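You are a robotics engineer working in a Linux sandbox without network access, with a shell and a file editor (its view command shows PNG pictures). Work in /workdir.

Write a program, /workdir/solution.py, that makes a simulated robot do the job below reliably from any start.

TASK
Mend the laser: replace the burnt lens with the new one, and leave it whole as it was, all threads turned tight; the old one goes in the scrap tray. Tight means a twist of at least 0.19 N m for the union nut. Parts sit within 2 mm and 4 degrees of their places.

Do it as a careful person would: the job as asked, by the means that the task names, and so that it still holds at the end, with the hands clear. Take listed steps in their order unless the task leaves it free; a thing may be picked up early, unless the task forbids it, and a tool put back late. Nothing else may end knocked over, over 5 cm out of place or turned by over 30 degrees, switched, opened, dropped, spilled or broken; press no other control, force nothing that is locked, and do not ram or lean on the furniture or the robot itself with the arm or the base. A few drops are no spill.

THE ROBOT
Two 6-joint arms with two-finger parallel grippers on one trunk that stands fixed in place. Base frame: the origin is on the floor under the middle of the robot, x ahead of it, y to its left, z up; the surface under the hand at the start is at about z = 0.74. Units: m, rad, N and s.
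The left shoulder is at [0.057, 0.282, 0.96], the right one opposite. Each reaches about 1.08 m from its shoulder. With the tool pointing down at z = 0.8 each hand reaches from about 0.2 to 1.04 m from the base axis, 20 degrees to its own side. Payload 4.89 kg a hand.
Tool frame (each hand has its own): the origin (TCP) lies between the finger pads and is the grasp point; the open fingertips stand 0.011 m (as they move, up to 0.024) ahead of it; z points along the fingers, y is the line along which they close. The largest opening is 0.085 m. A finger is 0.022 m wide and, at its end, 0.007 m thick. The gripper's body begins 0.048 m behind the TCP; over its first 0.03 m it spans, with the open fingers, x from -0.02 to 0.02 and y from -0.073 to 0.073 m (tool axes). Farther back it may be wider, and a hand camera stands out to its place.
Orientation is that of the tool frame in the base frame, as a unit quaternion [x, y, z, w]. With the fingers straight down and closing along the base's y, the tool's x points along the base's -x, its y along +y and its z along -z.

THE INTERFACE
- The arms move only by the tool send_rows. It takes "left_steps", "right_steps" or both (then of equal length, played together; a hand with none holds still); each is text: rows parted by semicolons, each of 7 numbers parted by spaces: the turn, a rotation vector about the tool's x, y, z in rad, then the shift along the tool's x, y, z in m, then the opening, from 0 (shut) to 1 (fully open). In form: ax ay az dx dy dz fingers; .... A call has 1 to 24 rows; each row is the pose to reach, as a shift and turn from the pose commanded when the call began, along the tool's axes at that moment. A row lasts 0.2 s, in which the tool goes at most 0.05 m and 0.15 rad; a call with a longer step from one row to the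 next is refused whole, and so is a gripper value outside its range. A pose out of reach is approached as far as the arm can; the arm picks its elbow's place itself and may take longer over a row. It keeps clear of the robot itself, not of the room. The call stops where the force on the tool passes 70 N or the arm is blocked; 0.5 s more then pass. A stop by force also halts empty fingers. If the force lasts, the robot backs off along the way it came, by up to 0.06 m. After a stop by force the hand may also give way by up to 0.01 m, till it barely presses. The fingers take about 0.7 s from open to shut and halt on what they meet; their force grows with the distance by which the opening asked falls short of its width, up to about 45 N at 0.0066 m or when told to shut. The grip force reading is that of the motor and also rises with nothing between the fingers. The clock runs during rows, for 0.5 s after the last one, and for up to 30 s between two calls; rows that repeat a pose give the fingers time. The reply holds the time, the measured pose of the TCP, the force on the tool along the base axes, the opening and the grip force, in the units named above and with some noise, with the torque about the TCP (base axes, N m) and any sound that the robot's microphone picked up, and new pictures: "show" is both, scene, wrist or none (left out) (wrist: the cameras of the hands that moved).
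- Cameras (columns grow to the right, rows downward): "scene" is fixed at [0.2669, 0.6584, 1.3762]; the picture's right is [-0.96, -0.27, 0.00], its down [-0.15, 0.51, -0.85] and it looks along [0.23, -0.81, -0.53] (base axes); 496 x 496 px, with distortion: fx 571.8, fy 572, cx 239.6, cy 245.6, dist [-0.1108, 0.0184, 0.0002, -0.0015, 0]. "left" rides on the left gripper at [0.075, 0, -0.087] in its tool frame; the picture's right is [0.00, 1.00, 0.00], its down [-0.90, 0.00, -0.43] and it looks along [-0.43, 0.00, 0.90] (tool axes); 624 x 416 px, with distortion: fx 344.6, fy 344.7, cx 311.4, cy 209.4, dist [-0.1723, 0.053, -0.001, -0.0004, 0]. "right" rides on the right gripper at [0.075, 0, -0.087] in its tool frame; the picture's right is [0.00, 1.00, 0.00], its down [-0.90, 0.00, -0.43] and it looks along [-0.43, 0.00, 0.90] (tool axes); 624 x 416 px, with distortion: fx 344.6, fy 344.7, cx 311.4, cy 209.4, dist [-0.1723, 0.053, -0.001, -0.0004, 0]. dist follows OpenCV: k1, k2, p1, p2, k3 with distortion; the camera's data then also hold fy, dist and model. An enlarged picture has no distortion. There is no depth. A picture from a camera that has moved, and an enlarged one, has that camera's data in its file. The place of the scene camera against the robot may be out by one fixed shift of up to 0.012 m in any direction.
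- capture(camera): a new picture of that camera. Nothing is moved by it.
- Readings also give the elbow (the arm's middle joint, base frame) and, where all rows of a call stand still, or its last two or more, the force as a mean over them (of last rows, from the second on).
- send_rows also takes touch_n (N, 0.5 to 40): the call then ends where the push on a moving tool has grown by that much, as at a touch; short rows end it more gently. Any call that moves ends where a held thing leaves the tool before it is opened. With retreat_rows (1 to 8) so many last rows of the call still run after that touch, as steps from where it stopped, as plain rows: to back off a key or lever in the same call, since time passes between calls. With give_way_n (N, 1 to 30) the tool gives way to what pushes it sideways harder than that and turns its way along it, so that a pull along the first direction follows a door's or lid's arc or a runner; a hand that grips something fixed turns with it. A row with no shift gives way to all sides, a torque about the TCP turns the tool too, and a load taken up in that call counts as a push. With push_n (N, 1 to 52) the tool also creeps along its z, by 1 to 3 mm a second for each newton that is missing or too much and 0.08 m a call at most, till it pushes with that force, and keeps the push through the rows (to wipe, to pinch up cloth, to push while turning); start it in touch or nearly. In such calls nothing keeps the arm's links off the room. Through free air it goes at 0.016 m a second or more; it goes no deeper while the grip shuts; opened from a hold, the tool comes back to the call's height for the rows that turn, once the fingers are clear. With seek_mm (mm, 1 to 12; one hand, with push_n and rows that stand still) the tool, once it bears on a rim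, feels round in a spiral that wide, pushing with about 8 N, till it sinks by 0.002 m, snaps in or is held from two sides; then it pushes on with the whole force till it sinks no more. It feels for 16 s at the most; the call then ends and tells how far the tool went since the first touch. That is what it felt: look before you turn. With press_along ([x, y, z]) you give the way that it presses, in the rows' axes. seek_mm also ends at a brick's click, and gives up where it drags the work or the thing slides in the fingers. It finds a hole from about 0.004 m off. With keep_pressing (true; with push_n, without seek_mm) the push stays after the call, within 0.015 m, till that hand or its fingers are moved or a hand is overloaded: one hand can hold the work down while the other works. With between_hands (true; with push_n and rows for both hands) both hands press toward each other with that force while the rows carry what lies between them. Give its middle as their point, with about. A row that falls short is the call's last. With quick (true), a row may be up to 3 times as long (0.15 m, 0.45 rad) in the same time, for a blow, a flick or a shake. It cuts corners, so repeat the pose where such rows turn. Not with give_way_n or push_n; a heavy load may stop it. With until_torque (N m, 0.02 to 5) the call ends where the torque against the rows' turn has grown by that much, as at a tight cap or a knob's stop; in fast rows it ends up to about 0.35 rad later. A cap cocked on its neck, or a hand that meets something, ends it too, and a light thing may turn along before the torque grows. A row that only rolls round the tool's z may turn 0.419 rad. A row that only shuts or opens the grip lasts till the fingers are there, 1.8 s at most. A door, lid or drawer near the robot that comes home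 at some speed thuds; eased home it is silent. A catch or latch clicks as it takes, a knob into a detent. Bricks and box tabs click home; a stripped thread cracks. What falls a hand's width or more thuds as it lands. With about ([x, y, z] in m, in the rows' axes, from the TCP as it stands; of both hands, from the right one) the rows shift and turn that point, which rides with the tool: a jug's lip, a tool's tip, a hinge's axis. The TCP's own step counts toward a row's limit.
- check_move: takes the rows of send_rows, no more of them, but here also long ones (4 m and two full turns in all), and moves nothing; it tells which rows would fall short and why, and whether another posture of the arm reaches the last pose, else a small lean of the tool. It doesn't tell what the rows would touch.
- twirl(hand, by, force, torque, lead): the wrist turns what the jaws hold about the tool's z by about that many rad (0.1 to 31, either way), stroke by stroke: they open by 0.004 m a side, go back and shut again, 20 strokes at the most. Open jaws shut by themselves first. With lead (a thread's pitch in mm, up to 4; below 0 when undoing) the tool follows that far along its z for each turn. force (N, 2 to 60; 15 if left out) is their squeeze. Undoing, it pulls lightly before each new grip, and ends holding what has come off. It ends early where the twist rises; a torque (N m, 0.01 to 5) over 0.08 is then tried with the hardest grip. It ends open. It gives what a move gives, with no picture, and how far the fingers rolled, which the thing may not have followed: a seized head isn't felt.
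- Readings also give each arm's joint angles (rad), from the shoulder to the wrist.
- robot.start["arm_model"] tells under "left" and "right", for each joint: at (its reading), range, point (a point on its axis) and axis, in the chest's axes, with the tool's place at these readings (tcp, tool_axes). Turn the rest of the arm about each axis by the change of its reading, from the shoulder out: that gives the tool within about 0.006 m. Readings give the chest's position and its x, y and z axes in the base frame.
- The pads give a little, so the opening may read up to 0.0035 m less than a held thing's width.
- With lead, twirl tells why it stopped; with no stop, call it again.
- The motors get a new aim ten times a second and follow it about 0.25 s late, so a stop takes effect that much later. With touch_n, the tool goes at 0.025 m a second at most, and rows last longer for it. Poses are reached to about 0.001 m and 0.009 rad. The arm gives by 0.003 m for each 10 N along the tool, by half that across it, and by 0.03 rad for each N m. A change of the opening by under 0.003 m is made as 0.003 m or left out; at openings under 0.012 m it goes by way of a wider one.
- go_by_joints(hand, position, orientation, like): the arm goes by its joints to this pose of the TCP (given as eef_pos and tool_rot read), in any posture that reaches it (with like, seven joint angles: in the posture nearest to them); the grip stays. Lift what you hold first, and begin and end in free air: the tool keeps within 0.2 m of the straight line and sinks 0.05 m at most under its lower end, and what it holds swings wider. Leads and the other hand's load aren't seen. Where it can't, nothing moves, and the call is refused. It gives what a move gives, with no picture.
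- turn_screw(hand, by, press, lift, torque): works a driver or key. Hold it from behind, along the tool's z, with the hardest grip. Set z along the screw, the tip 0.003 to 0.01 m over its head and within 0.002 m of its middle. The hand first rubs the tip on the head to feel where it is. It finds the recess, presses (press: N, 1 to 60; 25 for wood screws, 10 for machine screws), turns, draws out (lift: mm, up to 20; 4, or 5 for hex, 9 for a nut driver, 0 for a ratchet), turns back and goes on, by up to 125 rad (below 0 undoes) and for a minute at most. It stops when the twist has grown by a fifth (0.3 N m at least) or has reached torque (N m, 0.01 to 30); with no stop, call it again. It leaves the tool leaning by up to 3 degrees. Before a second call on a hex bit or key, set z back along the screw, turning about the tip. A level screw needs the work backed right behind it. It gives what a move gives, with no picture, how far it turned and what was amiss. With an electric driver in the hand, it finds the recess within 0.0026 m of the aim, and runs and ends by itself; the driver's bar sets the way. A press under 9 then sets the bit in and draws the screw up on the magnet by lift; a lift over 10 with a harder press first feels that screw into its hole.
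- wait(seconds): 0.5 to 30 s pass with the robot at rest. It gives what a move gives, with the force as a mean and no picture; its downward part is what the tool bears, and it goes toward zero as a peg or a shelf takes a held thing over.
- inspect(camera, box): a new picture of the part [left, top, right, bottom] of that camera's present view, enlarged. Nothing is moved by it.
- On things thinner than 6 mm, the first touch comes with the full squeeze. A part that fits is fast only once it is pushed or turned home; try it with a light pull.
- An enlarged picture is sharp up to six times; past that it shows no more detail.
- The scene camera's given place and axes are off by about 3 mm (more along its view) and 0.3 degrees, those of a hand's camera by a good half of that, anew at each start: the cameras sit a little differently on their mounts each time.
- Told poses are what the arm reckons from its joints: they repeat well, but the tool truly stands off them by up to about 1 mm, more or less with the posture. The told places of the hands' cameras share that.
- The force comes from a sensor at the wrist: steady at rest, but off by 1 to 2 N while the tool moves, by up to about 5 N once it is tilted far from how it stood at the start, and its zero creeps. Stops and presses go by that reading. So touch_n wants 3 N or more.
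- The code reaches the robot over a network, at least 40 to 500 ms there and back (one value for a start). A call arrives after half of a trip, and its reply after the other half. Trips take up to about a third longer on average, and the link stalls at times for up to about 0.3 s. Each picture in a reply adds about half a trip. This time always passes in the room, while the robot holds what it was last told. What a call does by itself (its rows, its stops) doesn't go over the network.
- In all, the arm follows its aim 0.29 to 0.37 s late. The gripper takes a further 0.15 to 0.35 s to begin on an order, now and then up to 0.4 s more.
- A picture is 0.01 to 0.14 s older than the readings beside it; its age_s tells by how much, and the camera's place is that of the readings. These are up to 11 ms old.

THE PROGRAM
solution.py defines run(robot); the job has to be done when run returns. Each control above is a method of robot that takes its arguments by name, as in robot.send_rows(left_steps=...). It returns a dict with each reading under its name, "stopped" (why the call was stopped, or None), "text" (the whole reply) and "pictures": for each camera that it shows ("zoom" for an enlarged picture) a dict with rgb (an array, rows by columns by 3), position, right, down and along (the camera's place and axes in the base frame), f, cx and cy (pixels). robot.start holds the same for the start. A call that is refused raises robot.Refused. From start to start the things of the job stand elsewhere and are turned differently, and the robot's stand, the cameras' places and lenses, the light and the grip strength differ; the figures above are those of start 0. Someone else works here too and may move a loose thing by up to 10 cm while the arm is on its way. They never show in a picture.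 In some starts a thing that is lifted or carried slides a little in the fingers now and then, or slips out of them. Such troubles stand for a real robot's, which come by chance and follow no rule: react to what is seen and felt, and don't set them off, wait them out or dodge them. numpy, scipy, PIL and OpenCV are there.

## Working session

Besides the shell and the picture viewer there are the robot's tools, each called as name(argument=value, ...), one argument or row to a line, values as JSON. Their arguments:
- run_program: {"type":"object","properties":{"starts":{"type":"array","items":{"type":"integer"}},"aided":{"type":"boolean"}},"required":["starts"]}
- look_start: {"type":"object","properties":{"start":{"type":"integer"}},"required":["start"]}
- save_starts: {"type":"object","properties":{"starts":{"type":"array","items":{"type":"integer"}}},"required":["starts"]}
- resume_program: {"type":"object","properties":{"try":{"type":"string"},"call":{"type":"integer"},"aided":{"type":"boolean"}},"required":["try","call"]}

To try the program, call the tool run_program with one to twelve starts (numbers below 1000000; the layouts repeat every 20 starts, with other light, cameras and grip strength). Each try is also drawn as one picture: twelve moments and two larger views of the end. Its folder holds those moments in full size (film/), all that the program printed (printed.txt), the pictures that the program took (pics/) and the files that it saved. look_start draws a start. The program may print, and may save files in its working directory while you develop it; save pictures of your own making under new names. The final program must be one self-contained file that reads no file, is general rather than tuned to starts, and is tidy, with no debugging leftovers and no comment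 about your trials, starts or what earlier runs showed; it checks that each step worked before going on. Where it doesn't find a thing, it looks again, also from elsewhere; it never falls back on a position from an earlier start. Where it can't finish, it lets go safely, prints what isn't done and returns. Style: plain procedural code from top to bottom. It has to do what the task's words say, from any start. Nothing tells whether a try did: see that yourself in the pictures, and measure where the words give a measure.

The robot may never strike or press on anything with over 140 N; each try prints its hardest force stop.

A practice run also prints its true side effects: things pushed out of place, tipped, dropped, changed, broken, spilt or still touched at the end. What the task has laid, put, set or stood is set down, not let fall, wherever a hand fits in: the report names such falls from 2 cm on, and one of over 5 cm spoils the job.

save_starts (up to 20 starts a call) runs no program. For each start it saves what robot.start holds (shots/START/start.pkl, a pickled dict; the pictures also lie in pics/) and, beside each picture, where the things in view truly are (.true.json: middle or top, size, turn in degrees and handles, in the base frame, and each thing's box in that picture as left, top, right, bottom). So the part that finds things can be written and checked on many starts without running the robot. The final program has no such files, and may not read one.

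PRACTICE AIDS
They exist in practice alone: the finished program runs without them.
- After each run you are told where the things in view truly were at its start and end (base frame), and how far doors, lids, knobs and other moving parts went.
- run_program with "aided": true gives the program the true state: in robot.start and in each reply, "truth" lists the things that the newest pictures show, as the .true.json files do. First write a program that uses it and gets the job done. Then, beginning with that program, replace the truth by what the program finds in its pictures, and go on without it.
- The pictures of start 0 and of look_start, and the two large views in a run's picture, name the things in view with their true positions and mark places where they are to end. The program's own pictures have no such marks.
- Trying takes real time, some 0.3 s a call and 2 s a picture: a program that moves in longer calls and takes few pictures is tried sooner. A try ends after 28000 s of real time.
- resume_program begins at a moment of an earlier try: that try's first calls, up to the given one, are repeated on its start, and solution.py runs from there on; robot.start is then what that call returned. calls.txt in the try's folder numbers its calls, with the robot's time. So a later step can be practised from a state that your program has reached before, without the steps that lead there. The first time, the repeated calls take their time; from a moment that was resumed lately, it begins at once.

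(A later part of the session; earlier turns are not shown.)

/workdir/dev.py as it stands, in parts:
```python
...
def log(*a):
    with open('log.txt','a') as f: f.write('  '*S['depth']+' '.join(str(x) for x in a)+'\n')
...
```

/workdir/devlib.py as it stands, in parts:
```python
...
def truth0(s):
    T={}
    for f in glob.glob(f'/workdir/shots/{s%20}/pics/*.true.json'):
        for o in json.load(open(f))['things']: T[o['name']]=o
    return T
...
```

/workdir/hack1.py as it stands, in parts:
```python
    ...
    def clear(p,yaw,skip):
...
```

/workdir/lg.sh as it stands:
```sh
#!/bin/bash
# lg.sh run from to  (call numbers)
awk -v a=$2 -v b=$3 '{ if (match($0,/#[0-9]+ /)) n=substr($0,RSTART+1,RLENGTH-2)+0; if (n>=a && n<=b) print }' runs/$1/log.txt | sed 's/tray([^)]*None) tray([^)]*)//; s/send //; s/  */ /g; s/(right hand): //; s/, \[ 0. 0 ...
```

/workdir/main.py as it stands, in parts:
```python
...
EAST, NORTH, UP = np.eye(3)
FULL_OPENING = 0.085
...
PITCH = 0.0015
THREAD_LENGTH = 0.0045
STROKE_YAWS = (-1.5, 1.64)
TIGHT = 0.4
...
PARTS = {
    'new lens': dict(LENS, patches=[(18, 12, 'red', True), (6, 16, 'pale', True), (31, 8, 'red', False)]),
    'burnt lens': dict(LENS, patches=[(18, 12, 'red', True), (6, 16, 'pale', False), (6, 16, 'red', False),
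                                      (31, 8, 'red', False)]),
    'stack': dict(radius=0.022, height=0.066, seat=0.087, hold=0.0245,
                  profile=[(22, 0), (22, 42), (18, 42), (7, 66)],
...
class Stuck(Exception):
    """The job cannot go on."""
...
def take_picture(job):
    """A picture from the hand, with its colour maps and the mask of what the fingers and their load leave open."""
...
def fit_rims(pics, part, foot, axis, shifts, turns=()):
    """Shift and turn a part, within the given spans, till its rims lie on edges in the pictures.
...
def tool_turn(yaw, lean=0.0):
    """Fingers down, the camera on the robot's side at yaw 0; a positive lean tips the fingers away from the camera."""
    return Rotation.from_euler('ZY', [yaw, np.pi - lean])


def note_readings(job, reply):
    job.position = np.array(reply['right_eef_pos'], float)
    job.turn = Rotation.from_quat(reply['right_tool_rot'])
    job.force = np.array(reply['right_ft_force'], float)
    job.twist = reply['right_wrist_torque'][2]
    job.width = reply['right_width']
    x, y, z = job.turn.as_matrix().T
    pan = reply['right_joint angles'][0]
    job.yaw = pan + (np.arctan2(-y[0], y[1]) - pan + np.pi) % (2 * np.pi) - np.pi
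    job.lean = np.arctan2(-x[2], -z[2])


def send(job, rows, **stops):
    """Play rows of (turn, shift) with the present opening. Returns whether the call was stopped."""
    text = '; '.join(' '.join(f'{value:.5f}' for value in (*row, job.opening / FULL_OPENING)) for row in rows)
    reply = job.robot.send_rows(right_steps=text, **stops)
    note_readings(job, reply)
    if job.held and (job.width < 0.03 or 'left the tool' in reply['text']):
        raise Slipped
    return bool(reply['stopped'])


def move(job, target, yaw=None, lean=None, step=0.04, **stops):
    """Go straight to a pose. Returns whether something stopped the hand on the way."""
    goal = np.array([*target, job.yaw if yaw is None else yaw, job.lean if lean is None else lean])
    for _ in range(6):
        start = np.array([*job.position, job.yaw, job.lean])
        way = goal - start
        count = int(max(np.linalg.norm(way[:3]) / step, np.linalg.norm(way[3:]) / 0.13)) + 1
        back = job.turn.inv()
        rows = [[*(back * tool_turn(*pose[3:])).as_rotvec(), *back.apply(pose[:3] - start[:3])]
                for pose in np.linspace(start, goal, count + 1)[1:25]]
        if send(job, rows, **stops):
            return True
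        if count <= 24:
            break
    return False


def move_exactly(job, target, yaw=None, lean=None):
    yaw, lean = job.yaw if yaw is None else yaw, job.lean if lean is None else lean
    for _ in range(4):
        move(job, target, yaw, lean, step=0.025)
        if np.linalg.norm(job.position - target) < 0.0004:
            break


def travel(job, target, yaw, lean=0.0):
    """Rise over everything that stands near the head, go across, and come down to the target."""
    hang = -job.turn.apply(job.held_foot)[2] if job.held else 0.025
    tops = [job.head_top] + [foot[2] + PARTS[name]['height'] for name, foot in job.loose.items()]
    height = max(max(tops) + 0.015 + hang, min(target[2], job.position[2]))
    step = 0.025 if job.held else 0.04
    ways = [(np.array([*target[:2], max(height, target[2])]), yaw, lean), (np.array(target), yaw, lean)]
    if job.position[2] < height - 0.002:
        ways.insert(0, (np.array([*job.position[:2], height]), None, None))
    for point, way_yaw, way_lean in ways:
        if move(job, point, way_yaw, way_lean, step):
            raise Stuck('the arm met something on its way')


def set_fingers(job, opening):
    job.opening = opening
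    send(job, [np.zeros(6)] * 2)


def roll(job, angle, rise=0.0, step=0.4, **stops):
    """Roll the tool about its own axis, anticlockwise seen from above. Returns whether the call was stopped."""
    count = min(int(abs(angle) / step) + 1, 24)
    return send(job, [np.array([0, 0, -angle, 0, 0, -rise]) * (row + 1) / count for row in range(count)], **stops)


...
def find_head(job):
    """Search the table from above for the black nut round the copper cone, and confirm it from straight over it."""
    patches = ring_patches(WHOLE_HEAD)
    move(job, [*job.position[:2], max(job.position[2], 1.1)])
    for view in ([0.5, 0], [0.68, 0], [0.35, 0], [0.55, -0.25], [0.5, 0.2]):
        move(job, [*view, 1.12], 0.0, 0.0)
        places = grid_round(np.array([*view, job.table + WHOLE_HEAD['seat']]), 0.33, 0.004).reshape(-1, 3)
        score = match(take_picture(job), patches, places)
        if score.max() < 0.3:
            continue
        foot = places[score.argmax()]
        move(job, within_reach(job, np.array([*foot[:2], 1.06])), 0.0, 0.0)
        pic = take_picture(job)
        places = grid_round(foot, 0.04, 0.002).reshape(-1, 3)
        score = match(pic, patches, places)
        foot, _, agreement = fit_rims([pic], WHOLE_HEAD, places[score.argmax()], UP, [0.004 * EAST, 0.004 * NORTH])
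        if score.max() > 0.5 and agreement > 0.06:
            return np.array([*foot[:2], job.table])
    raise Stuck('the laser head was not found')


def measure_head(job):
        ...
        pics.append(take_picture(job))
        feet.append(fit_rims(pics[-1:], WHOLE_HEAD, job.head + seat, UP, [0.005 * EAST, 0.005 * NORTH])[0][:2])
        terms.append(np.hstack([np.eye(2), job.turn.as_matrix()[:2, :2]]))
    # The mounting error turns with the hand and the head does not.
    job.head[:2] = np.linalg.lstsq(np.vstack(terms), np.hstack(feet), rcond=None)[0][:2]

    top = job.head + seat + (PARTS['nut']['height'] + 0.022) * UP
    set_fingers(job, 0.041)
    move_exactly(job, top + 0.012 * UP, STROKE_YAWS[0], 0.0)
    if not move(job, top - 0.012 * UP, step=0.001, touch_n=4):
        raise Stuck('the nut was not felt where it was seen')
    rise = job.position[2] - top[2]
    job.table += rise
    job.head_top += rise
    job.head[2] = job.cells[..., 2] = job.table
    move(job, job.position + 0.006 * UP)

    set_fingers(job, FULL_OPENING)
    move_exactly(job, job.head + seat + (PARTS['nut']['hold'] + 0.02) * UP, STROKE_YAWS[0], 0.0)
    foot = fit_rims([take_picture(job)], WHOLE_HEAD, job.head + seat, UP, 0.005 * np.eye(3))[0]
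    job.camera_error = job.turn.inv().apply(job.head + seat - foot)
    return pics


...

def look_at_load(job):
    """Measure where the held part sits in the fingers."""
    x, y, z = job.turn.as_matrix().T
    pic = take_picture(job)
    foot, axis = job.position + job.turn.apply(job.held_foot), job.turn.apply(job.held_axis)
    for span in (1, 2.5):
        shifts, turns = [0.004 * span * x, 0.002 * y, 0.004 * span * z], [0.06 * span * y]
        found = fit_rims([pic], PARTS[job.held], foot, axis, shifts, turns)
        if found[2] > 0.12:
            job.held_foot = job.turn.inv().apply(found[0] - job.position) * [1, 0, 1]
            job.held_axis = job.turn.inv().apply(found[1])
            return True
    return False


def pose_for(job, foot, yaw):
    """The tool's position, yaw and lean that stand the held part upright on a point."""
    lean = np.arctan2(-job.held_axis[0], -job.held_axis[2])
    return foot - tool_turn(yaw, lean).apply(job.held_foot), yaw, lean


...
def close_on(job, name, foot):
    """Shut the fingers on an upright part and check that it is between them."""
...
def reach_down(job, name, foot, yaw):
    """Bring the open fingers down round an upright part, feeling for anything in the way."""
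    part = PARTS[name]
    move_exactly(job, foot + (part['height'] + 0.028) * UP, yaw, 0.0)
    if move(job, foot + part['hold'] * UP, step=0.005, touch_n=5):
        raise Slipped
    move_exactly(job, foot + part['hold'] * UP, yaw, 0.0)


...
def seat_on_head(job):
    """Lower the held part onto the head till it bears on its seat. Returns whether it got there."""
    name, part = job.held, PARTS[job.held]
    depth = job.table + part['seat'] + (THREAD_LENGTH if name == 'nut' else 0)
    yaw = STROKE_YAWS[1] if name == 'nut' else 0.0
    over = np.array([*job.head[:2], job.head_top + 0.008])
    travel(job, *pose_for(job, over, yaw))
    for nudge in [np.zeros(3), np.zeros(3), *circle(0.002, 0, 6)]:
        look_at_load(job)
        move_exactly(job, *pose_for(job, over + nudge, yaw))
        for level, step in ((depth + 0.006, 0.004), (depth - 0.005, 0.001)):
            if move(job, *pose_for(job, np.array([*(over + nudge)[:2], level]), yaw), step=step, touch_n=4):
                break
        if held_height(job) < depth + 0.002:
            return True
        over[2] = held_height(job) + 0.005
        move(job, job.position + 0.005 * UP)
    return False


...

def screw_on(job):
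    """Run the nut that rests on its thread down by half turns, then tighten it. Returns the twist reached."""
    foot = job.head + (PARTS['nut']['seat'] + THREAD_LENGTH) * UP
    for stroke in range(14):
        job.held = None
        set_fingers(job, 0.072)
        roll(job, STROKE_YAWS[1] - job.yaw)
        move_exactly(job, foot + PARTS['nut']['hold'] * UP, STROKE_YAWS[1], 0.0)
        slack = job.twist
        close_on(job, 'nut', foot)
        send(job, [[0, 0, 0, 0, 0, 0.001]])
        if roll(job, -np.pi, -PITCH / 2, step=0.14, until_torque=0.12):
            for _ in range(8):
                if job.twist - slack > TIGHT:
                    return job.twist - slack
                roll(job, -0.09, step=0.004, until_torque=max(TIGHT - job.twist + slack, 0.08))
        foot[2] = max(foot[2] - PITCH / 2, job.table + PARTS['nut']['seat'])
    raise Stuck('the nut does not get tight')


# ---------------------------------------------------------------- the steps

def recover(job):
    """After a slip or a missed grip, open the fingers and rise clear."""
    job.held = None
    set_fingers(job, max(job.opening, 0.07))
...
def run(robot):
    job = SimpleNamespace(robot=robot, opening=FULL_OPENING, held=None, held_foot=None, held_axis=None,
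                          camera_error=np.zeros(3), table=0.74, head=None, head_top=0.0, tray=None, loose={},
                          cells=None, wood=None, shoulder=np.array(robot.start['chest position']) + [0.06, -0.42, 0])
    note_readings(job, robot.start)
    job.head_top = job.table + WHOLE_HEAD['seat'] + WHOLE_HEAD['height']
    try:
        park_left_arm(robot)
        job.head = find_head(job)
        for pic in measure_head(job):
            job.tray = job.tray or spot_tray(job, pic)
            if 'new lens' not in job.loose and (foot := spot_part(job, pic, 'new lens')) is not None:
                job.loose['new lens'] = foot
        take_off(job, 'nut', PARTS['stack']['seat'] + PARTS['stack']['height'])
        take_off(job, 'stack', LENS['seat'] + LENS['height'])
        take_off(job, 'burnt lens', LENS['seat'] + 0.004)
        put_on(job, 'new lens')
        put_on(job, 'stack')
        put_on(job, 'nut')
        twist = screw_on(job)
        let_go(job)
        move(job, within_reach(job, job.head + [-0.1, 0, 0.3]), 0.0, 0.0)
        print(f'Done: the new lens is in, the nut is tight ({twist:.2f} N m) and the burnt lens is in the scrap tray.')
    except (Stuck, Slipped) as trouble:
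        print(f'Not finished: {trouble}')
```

```bash
cd /workdir && ./lg.sh 013_start21 136 330 | grep -v -E "^ *#[0-9]+ t[0-9.]+ n[0-9]+ p .* w 0.0(85|6|7)[0-9]* *$" | tail -n +1 | head -190
```

```text
 << fit_rims ([488.7 154.1 739.7], 0.241)
 #142 t213.4 {'touch_n': 5} n4 p [488.7 153.6 764.2] F [0.0, -0.5, 0.2] Tz 0.02 w 0.0619 
 #147 t219.4 n2 p [488.1 154.2 764.3] F [0.5, -0.4, 2.8] Tz -0.01 w 0.0439 
 TRUTH new(489, 154, 740, 0) 
 >> seat_on_head 
 #148 t221.0 n4 p [488.3 154.4 857.7] F [0.5, -0.3, -0.6] Tz 0.01 w 0.0439 
 TRUTH new(489, 154, 833, 0) 
 #149 t222.9 n6 p [527.9 14.1 857.9] F [-0.2, -0.6, -0.6] Tz 0.01 w 0.0439 
 TRUTH new(529, 14, 834, 0) 
 #150 t223.8 n1 p [529.4 14.3 851.4] F [-0.2, -0.3, -0.1] Tz 0.01 w 0.0439 
 TRUTH new(530, 15, 827, 0) 
 TRUTH new(530, 14, 827, 0) 
 << fit_rims ([530.9 13.4 825. ], [-24.7 -1.9 999.7], 0.229)
 << look_at_load True foot [-1.6 -0. 26.4] tilt -1.6
 #152 t225.1 n1 p [528. 14.4 853.5] F [0.1, -0.2, 0.2] Tz -0.01 w 0.0439 
 TRUTH new(528, 14, 828, 2) 
 #153 t226.1 n1 p [528.5 15.2 853.4] F [-0.3, 0.1, -0.3] Tz -0.01 w 0.0439 
 TRUTH new(529, 15, 828, 1) 
 #154 t227.0 n1 p [528.7 13.7 852.3] F [-0.3, 0.3, 0.0] Tz 0.0 w 0.0439 
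 TRUTH new(529, 14, 827, 2) 
 #155 t228.0 n1 p [527.7 14.6 853.4] F [0.0, 0.0, -0.3] Tz -0.01 w 0.0439 
 TRUTH new(528, 15, 828, 1) 
 #156 t229.1 {'touch_n': 4} n2 p [529.2 14.4 847.5] F [0.3, 0.4, -0.2] Tz 0.02 w 0.0439 
 TRUTH new(530, 14, 822, 1) 
 #157 t231.7 {'touch_n': 4} n12 p [529.2 15. 840.1] F [1.0, -0.2, 1.3] Tz 0.0 w 0.0439 stopped in row 10 TOUCH
 TRUTH new(529, 15, 815, 1) 
 << seat_on_head True
 >> let_go 
 #158 t233.3 n2 p [528.6 14.2 839.9] F [0.3, 0.2, 0.5] Tz 0.01 w 0.0575 
 TRUTH new(529, 15, 815, 0) 
 #159 t234.4 n2 p [528.7 14.3 856.1] F [-0.5, 0.2, -0.2] Tz 0.02 w 0.0575 
 >> pose_on_head new lens
 #160 t235.3 n1 p [528.6 14.3 859.1] F [-0.3, 0.1, -0.7] Tz 0.01 w 0.0575 
 #161 t236.3 n1 p [528.9 14.8 875.6] F [0.2, -0.2, -0.1] Tz 0.0 w 0.0575 
 #162 t237.2 n1 p [530.1 14.3 875.1] F [0.0, 0.0, 0.3] Tz 0.0 w 0.0575 
 #164 t240.5 n12 p [528.7 14.6 875.6] F [0.3, -0.5, -0.2] Tz -0.01 w 0.0575 
 #165 t241.5 n1 p [529.5 13.7 875.8] F [0.5, -0.2, -0.3] Tz -0.01 w 0.0575 
 << fit_rims ([528.9 13.8 814.9], [ 6.5 13.3 999.9], 0.214)
 << pose_on_head ([528.9 13.8 814.9], [ 6.5 13.3 999.9])
>> put_on stack
 >> take_from_table stack
 >> locate_part stack
 << fit_rims ([418.8 -23.3 739.7], 0.165)
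 << spot_part [418.8 -23.3 739.7]
 << locate_part [418.8 -23.3 739.7]
 << fit_rims ([418.5 -22.9 739.7], 0.229)
 #179 t260.5 {'touch_n': 5} n15 p [418. -23. 763.4] F [-0.1, 0.2, -0.1] Tz 0.0 w 0.0626 
 #184 t266.5 n2 p [418.8 -23.6 764. ] F [-0.5, -0.2, 3.0] Tz 0.01 w 0.0432 
 TRUTH seal(419, -23, 740, 0) powder(419, -23, 750, 0) inner(419, -23, 762, 0) cone(419, -23, 772, 0) 
 >> seat_on_head 
 #185 t268.3 n5 p [418.5 -23.6 869.7] F [-0.3, 0.4, -3.7] Tz 0.0 w 0.0432 
 TRUTH seal(419, -23, 845, 1) powder(419, -23, 855, 1) inner(419, -23, 867, 1) cone(419, -23, 877, 1) 
 #186 t270.1 n5 p [529. 15.4 869.9] F [0.2, 0.0, -3.7] Tz -0.01 w 0.0432 
 TRUTH seal(529, 15, 846, 0) powder(529, 15, 856, 0) inner(529, 15, 868, 0) cone(529, 15, 878, 0) 
 #187 t271.0 n1 p [530.1 14.7 863.2] F [-0.1, 0.1, -3.8] Tz -0.01 w 0.0432 
 TRUTH seal(530, 15, 839, 0) powder(530, 15, 849, 0) inner(530, 15, 861, 0) cone(530, 15, 871, 0) 
 << fit_rims ([530.4 13.8 838.4], [ -1.4 3.5 1000. ], 0.254)
 << look_at_load True foot [-0.5 -0. 24.8] tilt -0.4
 #189 t272.4 n1 p [529.5 14. 863.2] F [-0.5, -0.1, -3.5] Tz 0.01 w 0.0432 
 TRUTH seal(530, 14, 839, 0) powder(530, 14, 849, 0) inner(530, 14, 861, 0) cone(530, 14, 871, 0) 
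 #190 t273.4 n1 p [528.4 14.6 863.5] F [0.2, 0.1, -3.9] Tz 0.01 w 0.0432 
 TRUTH seal(529, 15, 839, 1) powder(529, 15, 849, 1) inner(529, 15, 861, 1) cone(529, 15, 871, 1) 
 #191 t274.4 n1 p [529.3 14. 863.2] F [-0.3, 0.0, -3.8] Tz 0.02 w 0.0432 
 TRUTH seal(529, 14, 839, 0) powder(529, 14, 849, 0) inner(529, 14, 861, 0) cone(529, 14, 871, 0) 
 #192 t275.3 n1 p [528.5 14.4 864.1] F [0.4, 0.1, -3.8] Tz 0.0 w 0.0432 
 TRUTH seal(529, 15, 840, 0) powder(529, 15, 850, 0) inner(529, 15, 862, 0) cone(529, 15, 872, 0) 
 #193 t276.4 {'touch_n': 4} n2 p [530.1 14.9 857.5] F [0.0, 0.1, -3.4] Tz 0.02 w 0.0432 
 TRUTH seal(530, 15, 833, 0) powder(530, 15, 843, 0) inner(530, 15, 855, 0) cone(530, 15, 865, 0) 
 #194 t279.1 {'touch_n': 4} n12 p [528.9 14.6 851. ] F [0.7, 0.1, -2.0] Tz 0.03 w 0.0432 stopped in row 10 TOUCH
 TRUTH seal(529, 15, 827, 0) powder(529, 15, 837, 0) inner(529, 15, 849, 0) cone(529, 15, 859, 0) 
 << seat_on_head True
 >> let_go 
 #195 t280.7 n2 p [528.9 14.6 851. ] F [0.0, -0.3, 0.5] Tz 0.04 w 0.0575 
 #196 t282.4 n5 p [528.6 14.5 916.4] F [-0.4, 0.2, -0.7] Tz -0.02 w 0.0575 
 >> pose_on_head stack
 #197 t283.4 n1 p [528.5 14.4 938.7] F [0.5, 0.6, -0.9] Tz 0.01 w 0.0575 
 #198 t284.3 n1 p [529.9 14.4 937.6] F [-0.1, 0.5, -0.6] Tz 0.03 w 0.0575 
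 #200 t287.6 n12 p [529.7 14.3 937.4] F [0.3, 0.1, -0.2] Tz -0.01 w 0.0575 
 #201 t288.6 n1 p [528.8 15. 937.6] F [0.6, -0.1, 0.3] Tz 0.01 w 0.0575 
 << fit_rims ([528.8 14.1 826.7], [ -3.4 -1.5 1000. ], 0.192)
 << pose_on_head ([528.8 14.1 826.7], [ -3.4 -1.5 1000. ])
>> put_on nut
 >> take_from_table nut
 >> locate_part nut
 << fit_rims ([645.6 22.5 739.7], 0.316)
 << spot_part [645.6 22.5 739.7]
 << locate_part [645.6 22.5 739.7]
 << fit_rims ([645.1 22.7 739.7], 0.314)
 #215 t304.0 {'touch_n': 5} n9 p [645.4 21.8 798.2] F [0.2, 0.2, 0.5] Tz 0.01 w 0.0765 
 #220 t309.5 n2 p [644.7 22.4 797.7] F [-0.6, -0.1, 0.2] Tz 0.04 w 0.0571 
 TRUTH nut(646, 23, 740, 0) 
 >> seat_on_head 
 #221 t311.7 n7 p [644.7 22.1 965.4] F [0.3, -0.1, -2.6] Tz 0.0 w 0.0571 
 TRUTH nut(645, 23, 908, 0) 
 #222 t313.6 n6 p [529.6 14.2 965.5] F [-0.5, 0.2, -1.7] Tz 0.02 w 0.0571 
 TRUTH nut(530, 15, 908, 0) 
 #223 t314.5 n1 p [529.2 13.8 959.4] F [0.4, 0.1, -1.7] Tz 0.03 w 0.0571 
 TRUTH nut(529, 15, 902, 0) 
 << fit_rims ([528.9 14.5 900.9], [ 3.9 -1.4 1000. ], 0.325)
 << look_at_load True foot [-0.9 0. 58.5] tilt -0.3
 #225 t315.8 n1 p [529.1 13.7 959.3] F [0.2, 0.0, -1.7] Tz 0.02 w 0.0571 
 #226 t321.0 {'touch_n': 4} n22 p [529.4 14.1 872.4] F [-0.1, 0.0, -1.7] Tz 0.01 w 0.0571 
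 TRUTH nut(530, 15, 815, 0) 
 #227 t323.2 {'touch_n': 4} n11 p [529.6 14. 866.1] F [3.5, 0.9, -4.4] Tz 0.05 w 0.0571 stopped in row 8 TOUCH
 TRUTH nut(530, 15, 808, 0) 
 << seat_on_head True
>> screw_on 
 #232 t329.7 n2 p [529.7 14.7 866.7] F [-1.8, 1.2, 2.6] Tz 0.04 w 0.0571 
 #233 t330.7 n1 p [529.7 14.6 866.6] F [4.2, 3.6, 0.8] Tz 0.01 w 0.0571 
 #234 t338.5 {'until_torque': 0.12} n23 p [529.6 15. 864.8] F [3.6, 3.9, 2.0] Tz 0.04 w 0.0568 
 #239 t346.8 n2 p [529.6 14.2 865.7] F [-0.9, -2.6, 2.2] Tz 0.04 w 0.0571 
 #240 t347.7 n1 p [529.6 14.2 865.7] F [-2.8, -3.2, 5.2] Tz 0.05 w 0.0571 
 #241 t353.0 {'until_torque': 0.12} n23 p [529.5 16.2 864.8] F [2.2, 6.1, 1.6] Tz 0.03 w 0.0568 
 TRUTH nut(530, 15, 807, 0) 
 #248 t363.4 n2 p [529.8 14.2 865. ] F [-3.3, -0.9, 2.9] Tz 0.02 w 0.0568 
 #249 t364.3 n1 p [529.8 14.2 864.9] F [-0.3, 0.2, 2.6] Tz 0.06 w 0.0568 
 #250 t369.6 {'until_torque': 0.12} n23 p [529.6 15.4 863.6] F [-3.0, 3.4, 5.9] Tz 0.04 w 0.0568 
 TRUTH nut(530, 15, 806, 0) 
 #257 t380.2 n2 p [529.7 14.3 864.7] F [3.3, 2.2, 0.2] Tz 0.02 w 0.0568 
 #258 t381.1 n1 p [529.7 14.3 864.7] F [-2.7, -0.9, 5.8] Tz 0.03 w 0.0568 
 #259 t386.5 {'until_torque': 0.12} n23 p [529.4 15.6 863. ] F [-1.8, 3.4, 4.3] Tz 0.05 w 0.0568 
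 TRUTH nut(530, 15, 805, 0) 
 #266 t397.0 n2 p [529.6 14.4 863.4] F [-1.5, -2.7, 2.3] Tz -0.01 w 0.0568 
 #267 t397.9 n1 p [529.6 14.4 863.3] F [4.2, -0.6, 0.3] Tz -0.02 w 0.0568 
 #268 t403.3 {'until_torque': 0.12} n23 p [529.6 15.6 862.2] F [-1.7, 1.6, 5.6] Tz 0.05 w 0.0568 
 #272 t411.2 n2 p [529.5 14.2 862.5] F [-2.3, -0.1, 3.5] Tz 0.04 w 0.0568 
 #273 t412.1 n1 p [529.5 14.2 862.5] F [1.4, -0.1, 1.1] Tz -0.06 w 0.0568 
 #274 t417.3 {'until_torque': 0.12} n23 p [529.5 15.2 861.2] F [0.2, 0.9, 2.1] Tz -0.25 w 0.0568 stopped in row 23 the torque grew by the amount asked; the commanded pose
 TRUTH nut(530, 15, 804, 0) 
 #275 t423.4 {'until_torque': 0.67} n23 p [529.5 15.3 860.8] F [1.0, 0.0, -0.1] Tz 0.13 w 0.0568 
 #276 t431.1 {'until_torque': 0.29000000000000004} n23 p [529.6 15.2 860.7] F [4.7, 1.4, 0.9] Tz 0.29 w 0.0568 
 #277 t433.6 {'until_torque': 0.13000000000000003} n23 p [529.6 15.2 860.7] F [-1.7, -0.5, 2.8] Tz 0.07 w 0.0568 stopped in row 5 the torque grew by the amount asked; the
 #278 t435.6 {'until_torque': 0.35000000000000003} n23 p [529.6 15.2 860.7] F [0.7, 0.2, 2.6] Tz 0.14 w 0.0568 stopped in row 5 the torque grew by the amount asked; the c
 #279 t437.4 {'until_torque': 0.28} n23 p [529.8 15.3 860.6] F [-0.9, 0.0, 2.1] Tz 0.14 w 0.0568 stopped in row 5 the torque grew by the amount asked; the commanded pose 
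 #280 t444.1 {'until_torque': 0.28} n23 p [529.9 15.2 860.6] F [3.0, 1.3, 0.6] Tz -0.13 w 0.0568 stopped in row 21 the torque grew by the amount asked; the commanded pose
 #281 t447.4 {'until_torque': 0.55} n23 p [529.9 15.1 860.6] F [3.3, 1.4, 0.2] Tz -0.17 w 0.0568 stopped in row 8 the torque grew by the amount asked; the commanded pose 
 #282 t449.9 {'until_torque': 0.5900000000000001} n23 p [529.9 15. 860.5] F [3.9, 2.1, 0.1] Tz -0.08 w 0.0571 stopped in row 7 the torque grew by the amount asked; the co
 #289 t459.8 n2 p [529.7 14.7 862.4] F [-0.1, -3.7, 4.4] Tz 0.07 w 0.0571 
 #290 t460.7 n1 p [529.7 14.7 862.4] F [-0.3, -3.8, 6.0] Tz 0.07 w 0.0571 
 #291 t461.7 {'until_torque': 0.12} n23 p [529.5 15.8 862.3] F [2.7, 4.1, 1.1] Tz -0.34 w 0.0575 stopped in row 2 the torque grew by the amount asked; the commanded pose 
 #292 t468.4 {'until_torque': 0.72} n23 p [529.6 15.5 861.9] F [1.7, 0.6, 1.6] Tz 0.12 w 0.0575 stopped in row 23 the torque grew by the amount asked; the commanded pose 
 #293 t469.8 {'until_torque': 0.26} n23 p [529.6 15.4 861.7] F [3.7, 0.5, 0.7] Tz 0.05 w 0.0575 stopped in row 4 the torque grew by the amount asked; the commanded pose i
 #294 t471.5 {'until_torque': 0.33} n23 p [529.7 15.4 861.5] F [2.2, 0.4, 1.0] Tz 0.11 w 0.0575 stopped in row 4 the torque grew by the amount asked; the commanded pose i
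 #295 t473.2 {'until_torque': 0.27} n23 p [529.7 15.4 861.5] F [3.4, 0.9, 0.4] Tz -0.04 w 0.0575 stopped in row 4 the torque grew by the amount asked; the commanded pose 
 #296 t475.1 {'until_torque': 0.42} n23 p [529.7 15.3 861.4] F [1.2, 0.5, 1.2] Tz 0.1 w 0.0575 stopped in row 5 the torque grew by the amount asked; the commanded pose is
 #297 t476.9 {'until_torque': 0.28} n23 p [529.7 15.3 861.4] F [1.1, 0.4, 1.5] Tz 0.1 w 0.0575 stopped in row 4 the torque grew by the amount asked; the commanded pose is
 #298 t479.5 {'until_torque': 0.28} n23 p [529.7 15.1 861.3] F [-2.4, 0.5, 3.6] Tz 0.24 w 0.0575 stopped in row 7 the torque grew by the amount asked; the commanded pose 
 #299 t480.8 {'until_torque': 0.14000000000000004} n23 p [529.6 15.1 861.3] F [-3.2, -1.3, 4.8] Tz 0.24 w 0.0575 stopped in row 4 the torque grew by the amount asked; the
 #306 t489.3 n2 p [529.7 14.4 861.6] F [-2.3, -0.8, 2.2] Tz 0.07 w 0.0571 
 #307 t490.3 n1 p [529.7 14.4 861.5] F [-3.9, -2.0, 5.8] Tz 0.25 w 0.0571 
 #308 t491.2 {'until_torque': 0.12} n23 p [529.7 14.8 861.4] F [0.5, 3.5, -0.3] Tz -0.34 w 0.0575 stopped in row 2 the torque grew by the amount asked; the commanded pose
 #309 t497.7 {'until_torque': 0.7} n23 p [529.8 14.6 861. ] F [-0.6, 0.3, 1.5] Tz 0.17 w 0.0575 stopped in row 20 the torque grew by the amount asked; the commanded pose 
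 #310 t498.9 {'until_torque': 0.19} n23 p [529.8 14.6 861. ] F [-4.7, -1.0, 5.2] Tz 0.24 w 0.0575 stopped in row 4 the torque grew by the amount asked; the commanded pose
 #311 t500.6 {'until_torque': 0.12000000000000002} n23 p [529.8 14.6 860.9] F [-2.8, -0.1, 4.1] Tz 0.24 w 0.0575 stopped in row 5 the torque grew by the amount asked; the
 #312 t501.8 {'until_torque': 0.12000000000000002} n23 p [529.8 14.6 860.8] F [-1.5, 0.0, 2.5] Tz 0.19 w 0.0575 stopped in row 3 the torque grew by the amount asked; the 
 #313 t503.0 {'until_torque': 0.17} n23 p [529.8 14.6 860.8] F [-0.2, 0.3, 2.2] Tz 0.18 w 0.0575 stopped in row 4 the torque grew by the amount asked; the commanded pose 
 #314 t504.7 {'until_torque': 0.18000000000000002} n23 p [529.8 14.5 860.7] F [-2.0, -0.2, 3.5] Tz 0.21 w 0.0575 stopped in row 6 the torque grew by the amount asked; the
 #315 t506.2 {'until_torque': 0.15000000000000002} n23 p [529.8 14.5 860.7] F [0.3, 0.1, 1.7] Tz 0.1 w 0.0575 stopped in row 5 the torque grew by the amount asked; the co
 #316 t507.5 {'until_torque': 0.26000000000000006} n23 p [529.6 14.7 860.8] F [-2.5, -0.4, 2.9] Tz 0.23 w 0.0575 stopped in row 4 the torque grew by the amount asked; the
 #322 t515.1 n2 p [529.5 14.5 861.7] F [0.6, -0.3, 0.5] Tz 0.2 w 0.0571 
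 #323 t516.0 n1 p [529.5 14.5 861.6] F [1.2, 0.3, 1.5] Tz 0.24 w 0.0571 
 #324 t517.0 {'until_torque': 0.12} n23 p [529.5 14.9 861.4] F [-2.6, 0.2, 2.3] Tz -0.33 w 0.0575 stopped in row 2 the torque grew by the amount asked; the commanded pose
 #325 t523.9 {'until_torque': 0.72} n23 p [529.8 14.7 860.9] F [-4.0, -1.6, 1.3] Tz 0.76 w 0.0575 
<< screw_on 0.770
>> let_go 
```

```bash
cd /workdir && cat > solution.py <<'EOF'
import numpy as np
from scipy.spatial.transform import Rotation as R
def run(robot):
    def yaw(r):
        y=R.from_quat(r['right_tool_rot']).as_matrix()[:,1]; return np.arctan2(-y[0],y[1])
    r=robot.start; y0=yaw(r); out=[]
    def step(a,n=1,g=0):
        r=robot.send_rows(right_steps=';'.join('0 0 %.4f 0 0 0 %g'%(-a*(k+1)/n,g) for k in range(n)))
        out.append('%.3f:%.2f%s'%((yaw(r)-y0+np.pi)%(2*np.pi)-np.pi,r['right_wrist_torque'][2],' CRACK' if 'heard' in r['text'] else '')); return r['right_wrist_torque'][2]
    for k in range(22): step(0.02)
    print('undo',' '.join(out)); out.clear()
    for k in range(40):
        if step(-0.02)>0.55: break
    print('tighten',' '.join(out)); out.clear()
    for k in range(3): r=robot.wait(seconds=1); print(r['right_wrist_torque'][2],end=' ')
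    for k in range(22): step(0.02)
    print('undo',' '.join(out)); out.clear()
    r=robot.send_rows(right_steps=';'.join('0 0 %.4f 0 0 0 0'%(0.02*(k+1)) for k in range(24)),until_torque=0.2)
    print([l for l in r['text'].split('\n') if 'stopped' in l],yaw(r)-y0,r['right_wrist_torque'])
EOF
```

```text
(no output)
```

resume_program(
  try="runs/013_start21",
  call=44,
)

```text
start 21: the program ran to its end; ended at 125 s after 66 calls; force stops 0; side effects: hd nut is still touched; picture: runs/014_start21/film.png
truly, at the start (base frame, m): new lens middle [0.489, 0.155, 0.748], turned 68.0 degrees; outer cone middle [0.53, 0.015, 0.876], turned -90.0 degrees; union nut middle [0.53, 0.015, 0.839], turned -90.0 degrees; scrap tray top [0.599, -0.12, 0.744], turned 104.0 degrees; black sample mount middle [0.55, -0.25, 0.75], turned -90.0 degrees; scrap tray middle [0.599, -0.12, 0.752], turned -76.0 degrees; green sample mount middle [0.44, -0.25, 0.75], turned -90.0 degrees; sample box left side middle [0.503, -0.339, 0.741], turned to 0.0 degrees (shut 90.0, open 0.0); sample box left back ear middle [0.599, -0.339, 0.741], turned to 0.0 degrees (shut 90.0, open 0.0); nozzle tip middle [0.455, 0.262, 0.756], turned 90.0 degrees; sample box left front ear middle [0.406, -0.339, 0.741], turned to 0.0 degrees (shut 90.0, open 0.0); nozzle tip middle [0.455, 0.312, 0.756], turned 90.0 degrees; nozzle tip middle [0.405, 0.262, 0.756], turned 90.0 degrees; nozzle tip middle [0.405, 0.312, 0.756], turned 90.0 degrees; sample box left lid wing middle [0.693, -0.348, 0.741], turned to 0.0 degrees (shut 90.0, open 0.0); head leaflet middle [0.815, 0.005, 0.873], turned -100.0 degrees
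truly, at the end (base frame, m): new lens middle [0.489, 0.155, 0.748], turned 68.0 degrees; outer cone middle [0.53, 0.015, 0.876], turned -90.0 degrees; union nut middle [0.53, 0.015, 0.839], turned -71.0 degrees; scrap tray top [0.599, -0.12, 0.744], turned 104.0 degrees; scrap tray middle [0.599, -0.12, 0.752], turned -76.0 degrees; head leaflet middle [0.815, 0.005, 0.873], turned -100.0 degrees; nozzle tip middle [0.455, 0.262, 0.756], turned 90.0 degrees; black sample mount middle [0.55, -0.25, 0.75], turned -90.0 degrees; nozzle tip middle [0.405, 0.262, 0.756], turned 90.0 degrees; nozzle tip middle [0.355, 0.262, 0.756], turned 90.0 degrees; nozzle tip middle [0.455, 0.312, 0.756], turned 90.0 degrees; nozzle tip middle [0.405, 0.312, 0.756], turned 90.0 degrees; nozzle tip middle [0.355, 0.312, 0.756], turned 90.0 degrees; blue tray middle [0.605, 0.358, 0.757], turned -90.0 degrees; sample box left side middle [0.503, -0.339, 0.741], turned to 0.0 degrees (shut 90.0, open 0.0); sample box left front ear middle [0.406, -0.339, 0.741], turned to 0.0 degrees (shut 90.0, open 0.0)
truly, parts that move: sample box left side turns from 90 (shut) to 0 (open) degrees: 0 at the start, 0 to 0 on the way, 0 at the end; sample box left back ear turns from 90 (shut) to 0 (open) degrees: 0 at the start, 0 to 0 on the way, 0 at the end; sample box left front ear turns from 90 (shut) to 0 (open) degrees: 0 at the start, 0 to 0 on the way, 0 at the end; sample box left lid wing turns from 90 (shut) to 0 (open) degrees: 0 at the start, 0 to 0 on the way, 0 at the end; sample box back wall turns from 90 (shut) to 0 (open) degrees: -0 at the start, -0 to -0 on the way, -0 at the end
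undo 0.008:-0.32 0.026:-0.25 0.043:-0.37 0.068:-0.33 0.087:-0.19 0.106:-0.33 0.126:-0.23 0.146:-0.32 0.167:-0.23 0.190:-0.26 0.210:-0.30 0.230:-0.26 0.245:-0.29 0.267:-0.21 0.287:-0.16 0.311:-0.20 0.325:-0.25 0.350:-0.19 0.373:-0.17 0.392:-0.17 0.411:-0.15 0.434:-0.15
tighten 0.424:0.16 0.399:0.21 0.385:0.21 0.364:0.19 0.345:0.24 0.325:0.25 0.306:0.26 0.287:0.23 0.269:0.24 0.250:0.22 0.223:0.28 0.205:0.35 0.185:0.33 0.167:0.21 0.146:0.33 0.129:0.28 0.106:0.36 0.103:0.94
0.85 0.68 0.62 undo 0.095:0.04 0.103:-0.33 0.123:-0.35 0.142:-0.35 0.165:-0.29 0.183:-0.28 0.203:-0.33 0.226:-0.34 0.247:-0.26 0.265:-0.28 0.284:-0.22 0.302:-0.26 0.328:-0.27 0.350:-0.28 0.370:-0.20 0.389:-0.20 0.413:-0.18 0.429:-0.20 0.453:-0.18 0.469:-0.18 0.496:-0.14 0.512:-0.15
['stopped in row 4 (right hand): the torque grew by the amount asked; the commanded pose is now the measured one'] 0.4572550495123173 [-0.36, 0.56, -0.09]
```

```bash
cd /workdir
grep -rh "out of reach" runs/*/printed.txt runs/*/calls.txt runs/*/log.txt 2>/dev/null | cut -c1-400 | head -3; head -c 600 runs/013_start21/calls.txt
python3 - <<'EOF'
s=open('main.py').read()
a=s.index("def note_readings"); b=s.index("def travel(")
s=s[:a]+'''def note_readings(job, reply):
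    job.position = np.array(reply['right_eef_pos'], float)
    job.turn = Rotation.from_quat(reply['right_tool_rot'])
    job.twist = reply['right_wrist_torque'][2]
    job.width = reply['right_width']
    job.pan = reply['right_joint angles'][0]


def set_aim(job, position, turn):
    """Keep track of the commanded pose, which the rows count from. The yaw is unwrapped along the wrist's range."""
    job.aim, job.aim_turn = position, turn
    x, y, z = turn.as_matrix().T
    job.yaw = job.pan + (np.arctan2(-y[0], y[1]) - job.pan + np.pi) % (2 * np.pi) - np.pi
    job.lean = np.arctan2(-x[2], -z[2])


def send(job, rows, **stops):
    """Play rows of (turn, shift) with the present opening. Returns whether the call was stopped."""
    text = '; '.join(' '.join(f'{value:.5f}' for value in (*row, job.opening / FULL_OPENING)) for row in rows)
    reply = job.robot.send_rows(right_steps=text, **stops)
    note_readings(job, reply)
    if reply['stopped'] or 'out of reach' in reply['text']:
        set_aim(job, job.position, job.turn)
    else:
        set_aim(job, job.aim + job.aim_turn.apply(rows[-1][3:]), job.aim_turn * Rotation.from_rotvec(rows[-1][:3]))
    if job.held and (job.width < 0.03 or 'left the tool' in reply['text']):
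        raise Slipped
    return bool(reply['stopped'])


def move(job, target, yaw=None, lean=None, step=0.04, **stops):
    """Go straight to a pose. Returns whether something stopped the hand on the way."""
    goal = np.array([*target, job.yaw if yaw is None else yaw, job.lean if lean is None else lean])
    count = np.inf
    while count > 24:
        start = np.array([*job.aim, job.yaw, job.lean])
        count = int(max(np.linalg.norm((goal - start)[:3]) / step, np.linalg.norm((goal - start)[3:]) / 0.13)) + 1
        back = job.aim_turn.inv()
        rows = [[*(back * tool_turn(*pose[3:])).as_rotvec(), *back.apply(pose[:3] - job.aim)]
                for pose in np.linspace(start, goal, count + 1)[1:25]]
        if send(job, rows, **stops):
            return True
    # Single readings scatter, so the tracked pose is only drawn a little toward each.
    error = (job.aim_turn.inv() * job.turn).as_rotvec()
    set_aim(job, job.aim + 0.25 * (job.position - job.aim), job.aim_turn * Rotation.from_rotvec(0.25 * error))
    return False


'''+s[b:]
a=s.index("def travel("); b=s.index("def set_fingers")
s=s[:a]+'''def travel(job, target, yaw, lean=0.0):
    """Rise over everything that stands near the head, go across, and come down to the target."""
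    hang = -job.turn.apply(job.held_foot)[2] if job.held else 0.025
    tops = [job.head_top] + [foot[2] + PARTS[name]['height'] for name, foot in job.loose.items()]
    height = max(max(tops) + 0.012 + hang, min(target[2], job.aim[2]))
    legs = [(target, yaw, lean)]
    if target[2] < height - 0.002:
        legs.insert(0, ([*target[:2], height], yaw, lean))
    if job.aim[2] < height - 0.002:
        legs.insert(0, ([*job.aim[:2], height], None, None))
    for leg in legs:
        if move(job, *leg, step=0.025 if job.held else 0.04):
            raise Stuck('the arm met something on its way')


'''+s[b:]
s=s.replace("move_exactly(job, top + 0.012 * UP, STROKE_YAWS[0], 0.0)","move(job, top + 0.012 * UP, STROKE_YAWS[0], 0.0)")
s=s.replace("move_exactly(job, job.head + seat + (PARTS['nut']['hold'] + 0.02) * UP, STROKE_YAWS[0], 0.0)","move(job, job.head + seat + (PARTS['nut']['hold'] + 0.02) * UP, STROKE_YAWS[0], 0.0)")
s=s.replace("""    move_exactly(job, foot + (part['height'] + 0.028) * UP, yaw, 0.0)
""","""    move(job, foot + (part['height'] + 0.028) * UP, yaw, 0.0)
""").replace("""    move_exactly(job, foot + part['hold'] * UP, yaw, 0.0)
""","")
s=s.replace("move_exactly(job, *pose_for(job, over + nudge, yaw))","move(job, *pose_for(job, over + nudge, yaw))")
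s=s.replace("move(job, job.position + ","move(job, job.aim + ")
a=s.index("def look_at_load"); b=s.index("def pose_for")
s=s[:a]+'''def look_at_load(job):
    """Measure where the held part sits in the fingers. A change of tilt is believed only when it is plain."""
    part = PARTS[job.held]
    x, y, z = job.turn.as_matrix().T
    pics = [take_picture(job)]
    foot, axis = job.position + job.turn.apply(job.held_foot), job.turn.apply(job.held_axis)
    for span in (0.004, 0.01):
        shifts = [span * x, 0.002 * y, span * z]
        found = fit_rims(pics, part, foot, axis, shifts)
        tilted = fit_rims(pics, part, foot, axis, shifts, [20 * span * y])
        if tilted[2] > found[2] and tilted[1] @ axis < np.cos(0.0006 / part['height']):
            found = tilted
        if found[2] > 0.12:
            job.held_foot = job.turn.inv().apply(found[0] - job.position) * [1, 0, 1]
            job.held_axis = job.turn.inv().apply(found[1])
            return True
    return False


'''+s[b:]
a=s.index("def screw_on"); b=s.index("# ---------------------------------------------------------------- the steps")
s=s[:a]+'''def screw_on(job):
    """Run the nut that rests on its thread down by half turns, then tighten it. Returns the twist reached."""
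    foot = job.head + (PARTS['nut']['seat'] + THREAD_LENGTH) * UP
    for _ in range(14):
        job.held = None
        set_fingers(job, 0.072)
        roll(job, STROKE_YAWS[1] - job.yaw)
        move(job, foot + PARTS['nut']['hold'] * UP, STROKE_YAWS[1], 0.0)
        zero = job.twist
        close_on(job, 'nut', foot)
        send(job, [[0, 0, 0, 0, 0, 0.001]])
        if roll(job, -np.pi, -PITCH / 2, step=0.14, until_torque=0.12):
            # The wrist relaxes after a stop, so the last twist is built up in small plain steps and read at rest.
            for _ in range(6):
                if job.twist - zero > TIGHT or roll(job, -0.09, step=0.004, until_torque=TIGHT + 0.05 + zero - job.twist):
                    break
            for _ in range(20):
                if job.twist - zero > TIGHT:
                    return job.twist - zero
                roll(job, -0.005)
        foot[2] = max(foot[2] - PITCH / 2, job.table + PARTS['nut']['seat'])
    raise Stuck('the nut does not get tight')


'''+s[b:]
s=s.replace("""    note_readings(job, robot.start)
""","""    note_readings(job, robot.start)
    set_aim(job, job.position, job.turn)
""")
s=s.replace("move(job, [*job.position[:2], max(job.position[2], 1.1)])","move(job, [*job.aim[:2], max(job.aim[2], 1.1)])")
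assert 'move_exactly' not in s
open('main.py','w').write(s)
EOF
cat > solution.py <<'EOF'
import sys; sys.path.insert(0,'/workdir')
from dev import run
EOF
cat > summ.py <<'EOF'
import sys,re,glob,pickle,numpy as np
from devlib import truth0
np.set_printoptions(precision=1,suppress=True,linewidth=200)
for d in sorted(sum([glob.glob('runs/%s*'%a) for a in sys.argv[1:]],[]),key=lambda d:(d[:8],int(d.split('start')[1]))):
    L=open(d+'/log.txt').read(); s=int(d.split('start')[1]); T=truth0(s)
    m=re.search(r'head \[(.*?)\] table (\S+) cam \[(.*?)\]',L)
    e=np.array(m[1].split(),float)[:2]-np.array(T['union nut']['centre'][:2])*1000 if m and 'union nut' in T else None
    F=np.array([[float(v) for v in f.split(',')] for f in re.findall(r' F \[(.*?)\]',L)])
    q=[float(x) for x in re.findall(r'fit_rims .*, (\d\.\d+)\)',L)]
    loads=re.findall(r'look_at_load (\w+) foot \[(.*?)\] tilt (\S+)',L)
    ev=[re.sub(r' +',' ',l.strip())[:110] for l in L.split('\n') if re.search(r'!!|heard|left the|reach,|Traceback|False|blocked|force on the tool passed',l)]
    print(d[5:],'dhead',e,'z',m and m[2],'cam',m and ' '.join(m[3].split()),'Fmax %.0f'%np.linalg.norm(F,axis=1).max(),'qmin %.2f'%min(q+[1]),'tw',re.findall(r'screw_on (\d\S+)',L),'calls',len(F),'loads',' '.join('%s/%s/%s'%(l[1].split()[0],l[1].split()[2],l[2]) for l in loads))
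    for x in ev[:8]: print('      ',x)
EOF
```

```text
carry t 128.9 w 0.0439 Fz 0.0 burnt lens (array([ 0.2, -0.8, 16.8]), 0) ['right hand out of reach, approached as far as the arm can: row 5 (row 5: joint 3 at its end (1 is at the shoulder); short by 0.02 m and 0.0 rad)']
1 1.9 s send_rows
2 2.8 s send_rows
3 4.6 s send_rows
4 4.7 s capture
5 6.0 s send_rows
6 6.2 s capture
7 7.8 s send_rows
8 8.7 s send_rows
9 8.9 s capture
10 12.3 s send_rows
11 13.2 s send_rows
12 13.4 s capture
13 16.8 s send_rows
14 17.7 s send_rows
15 17.8 s capture
16 23.6 s send_rows
17 26.5 s send_rows
18 27.5 s send_rows
19 27.6 s capture
20 29.6 s send_rows
21 30.9 s send_rows
22 31.8 s send_rows
23 35.7 s send_rows
24 36.6 s send_rows
25 38.5 s send_rows
26 39.5 s send_rows
27 40.4 s send_rows
28 41.5 s send_rows
29 42.4 s send_rows
30 42.5 s capture
31 44.3 s send_rows
32 45.2 s se
```

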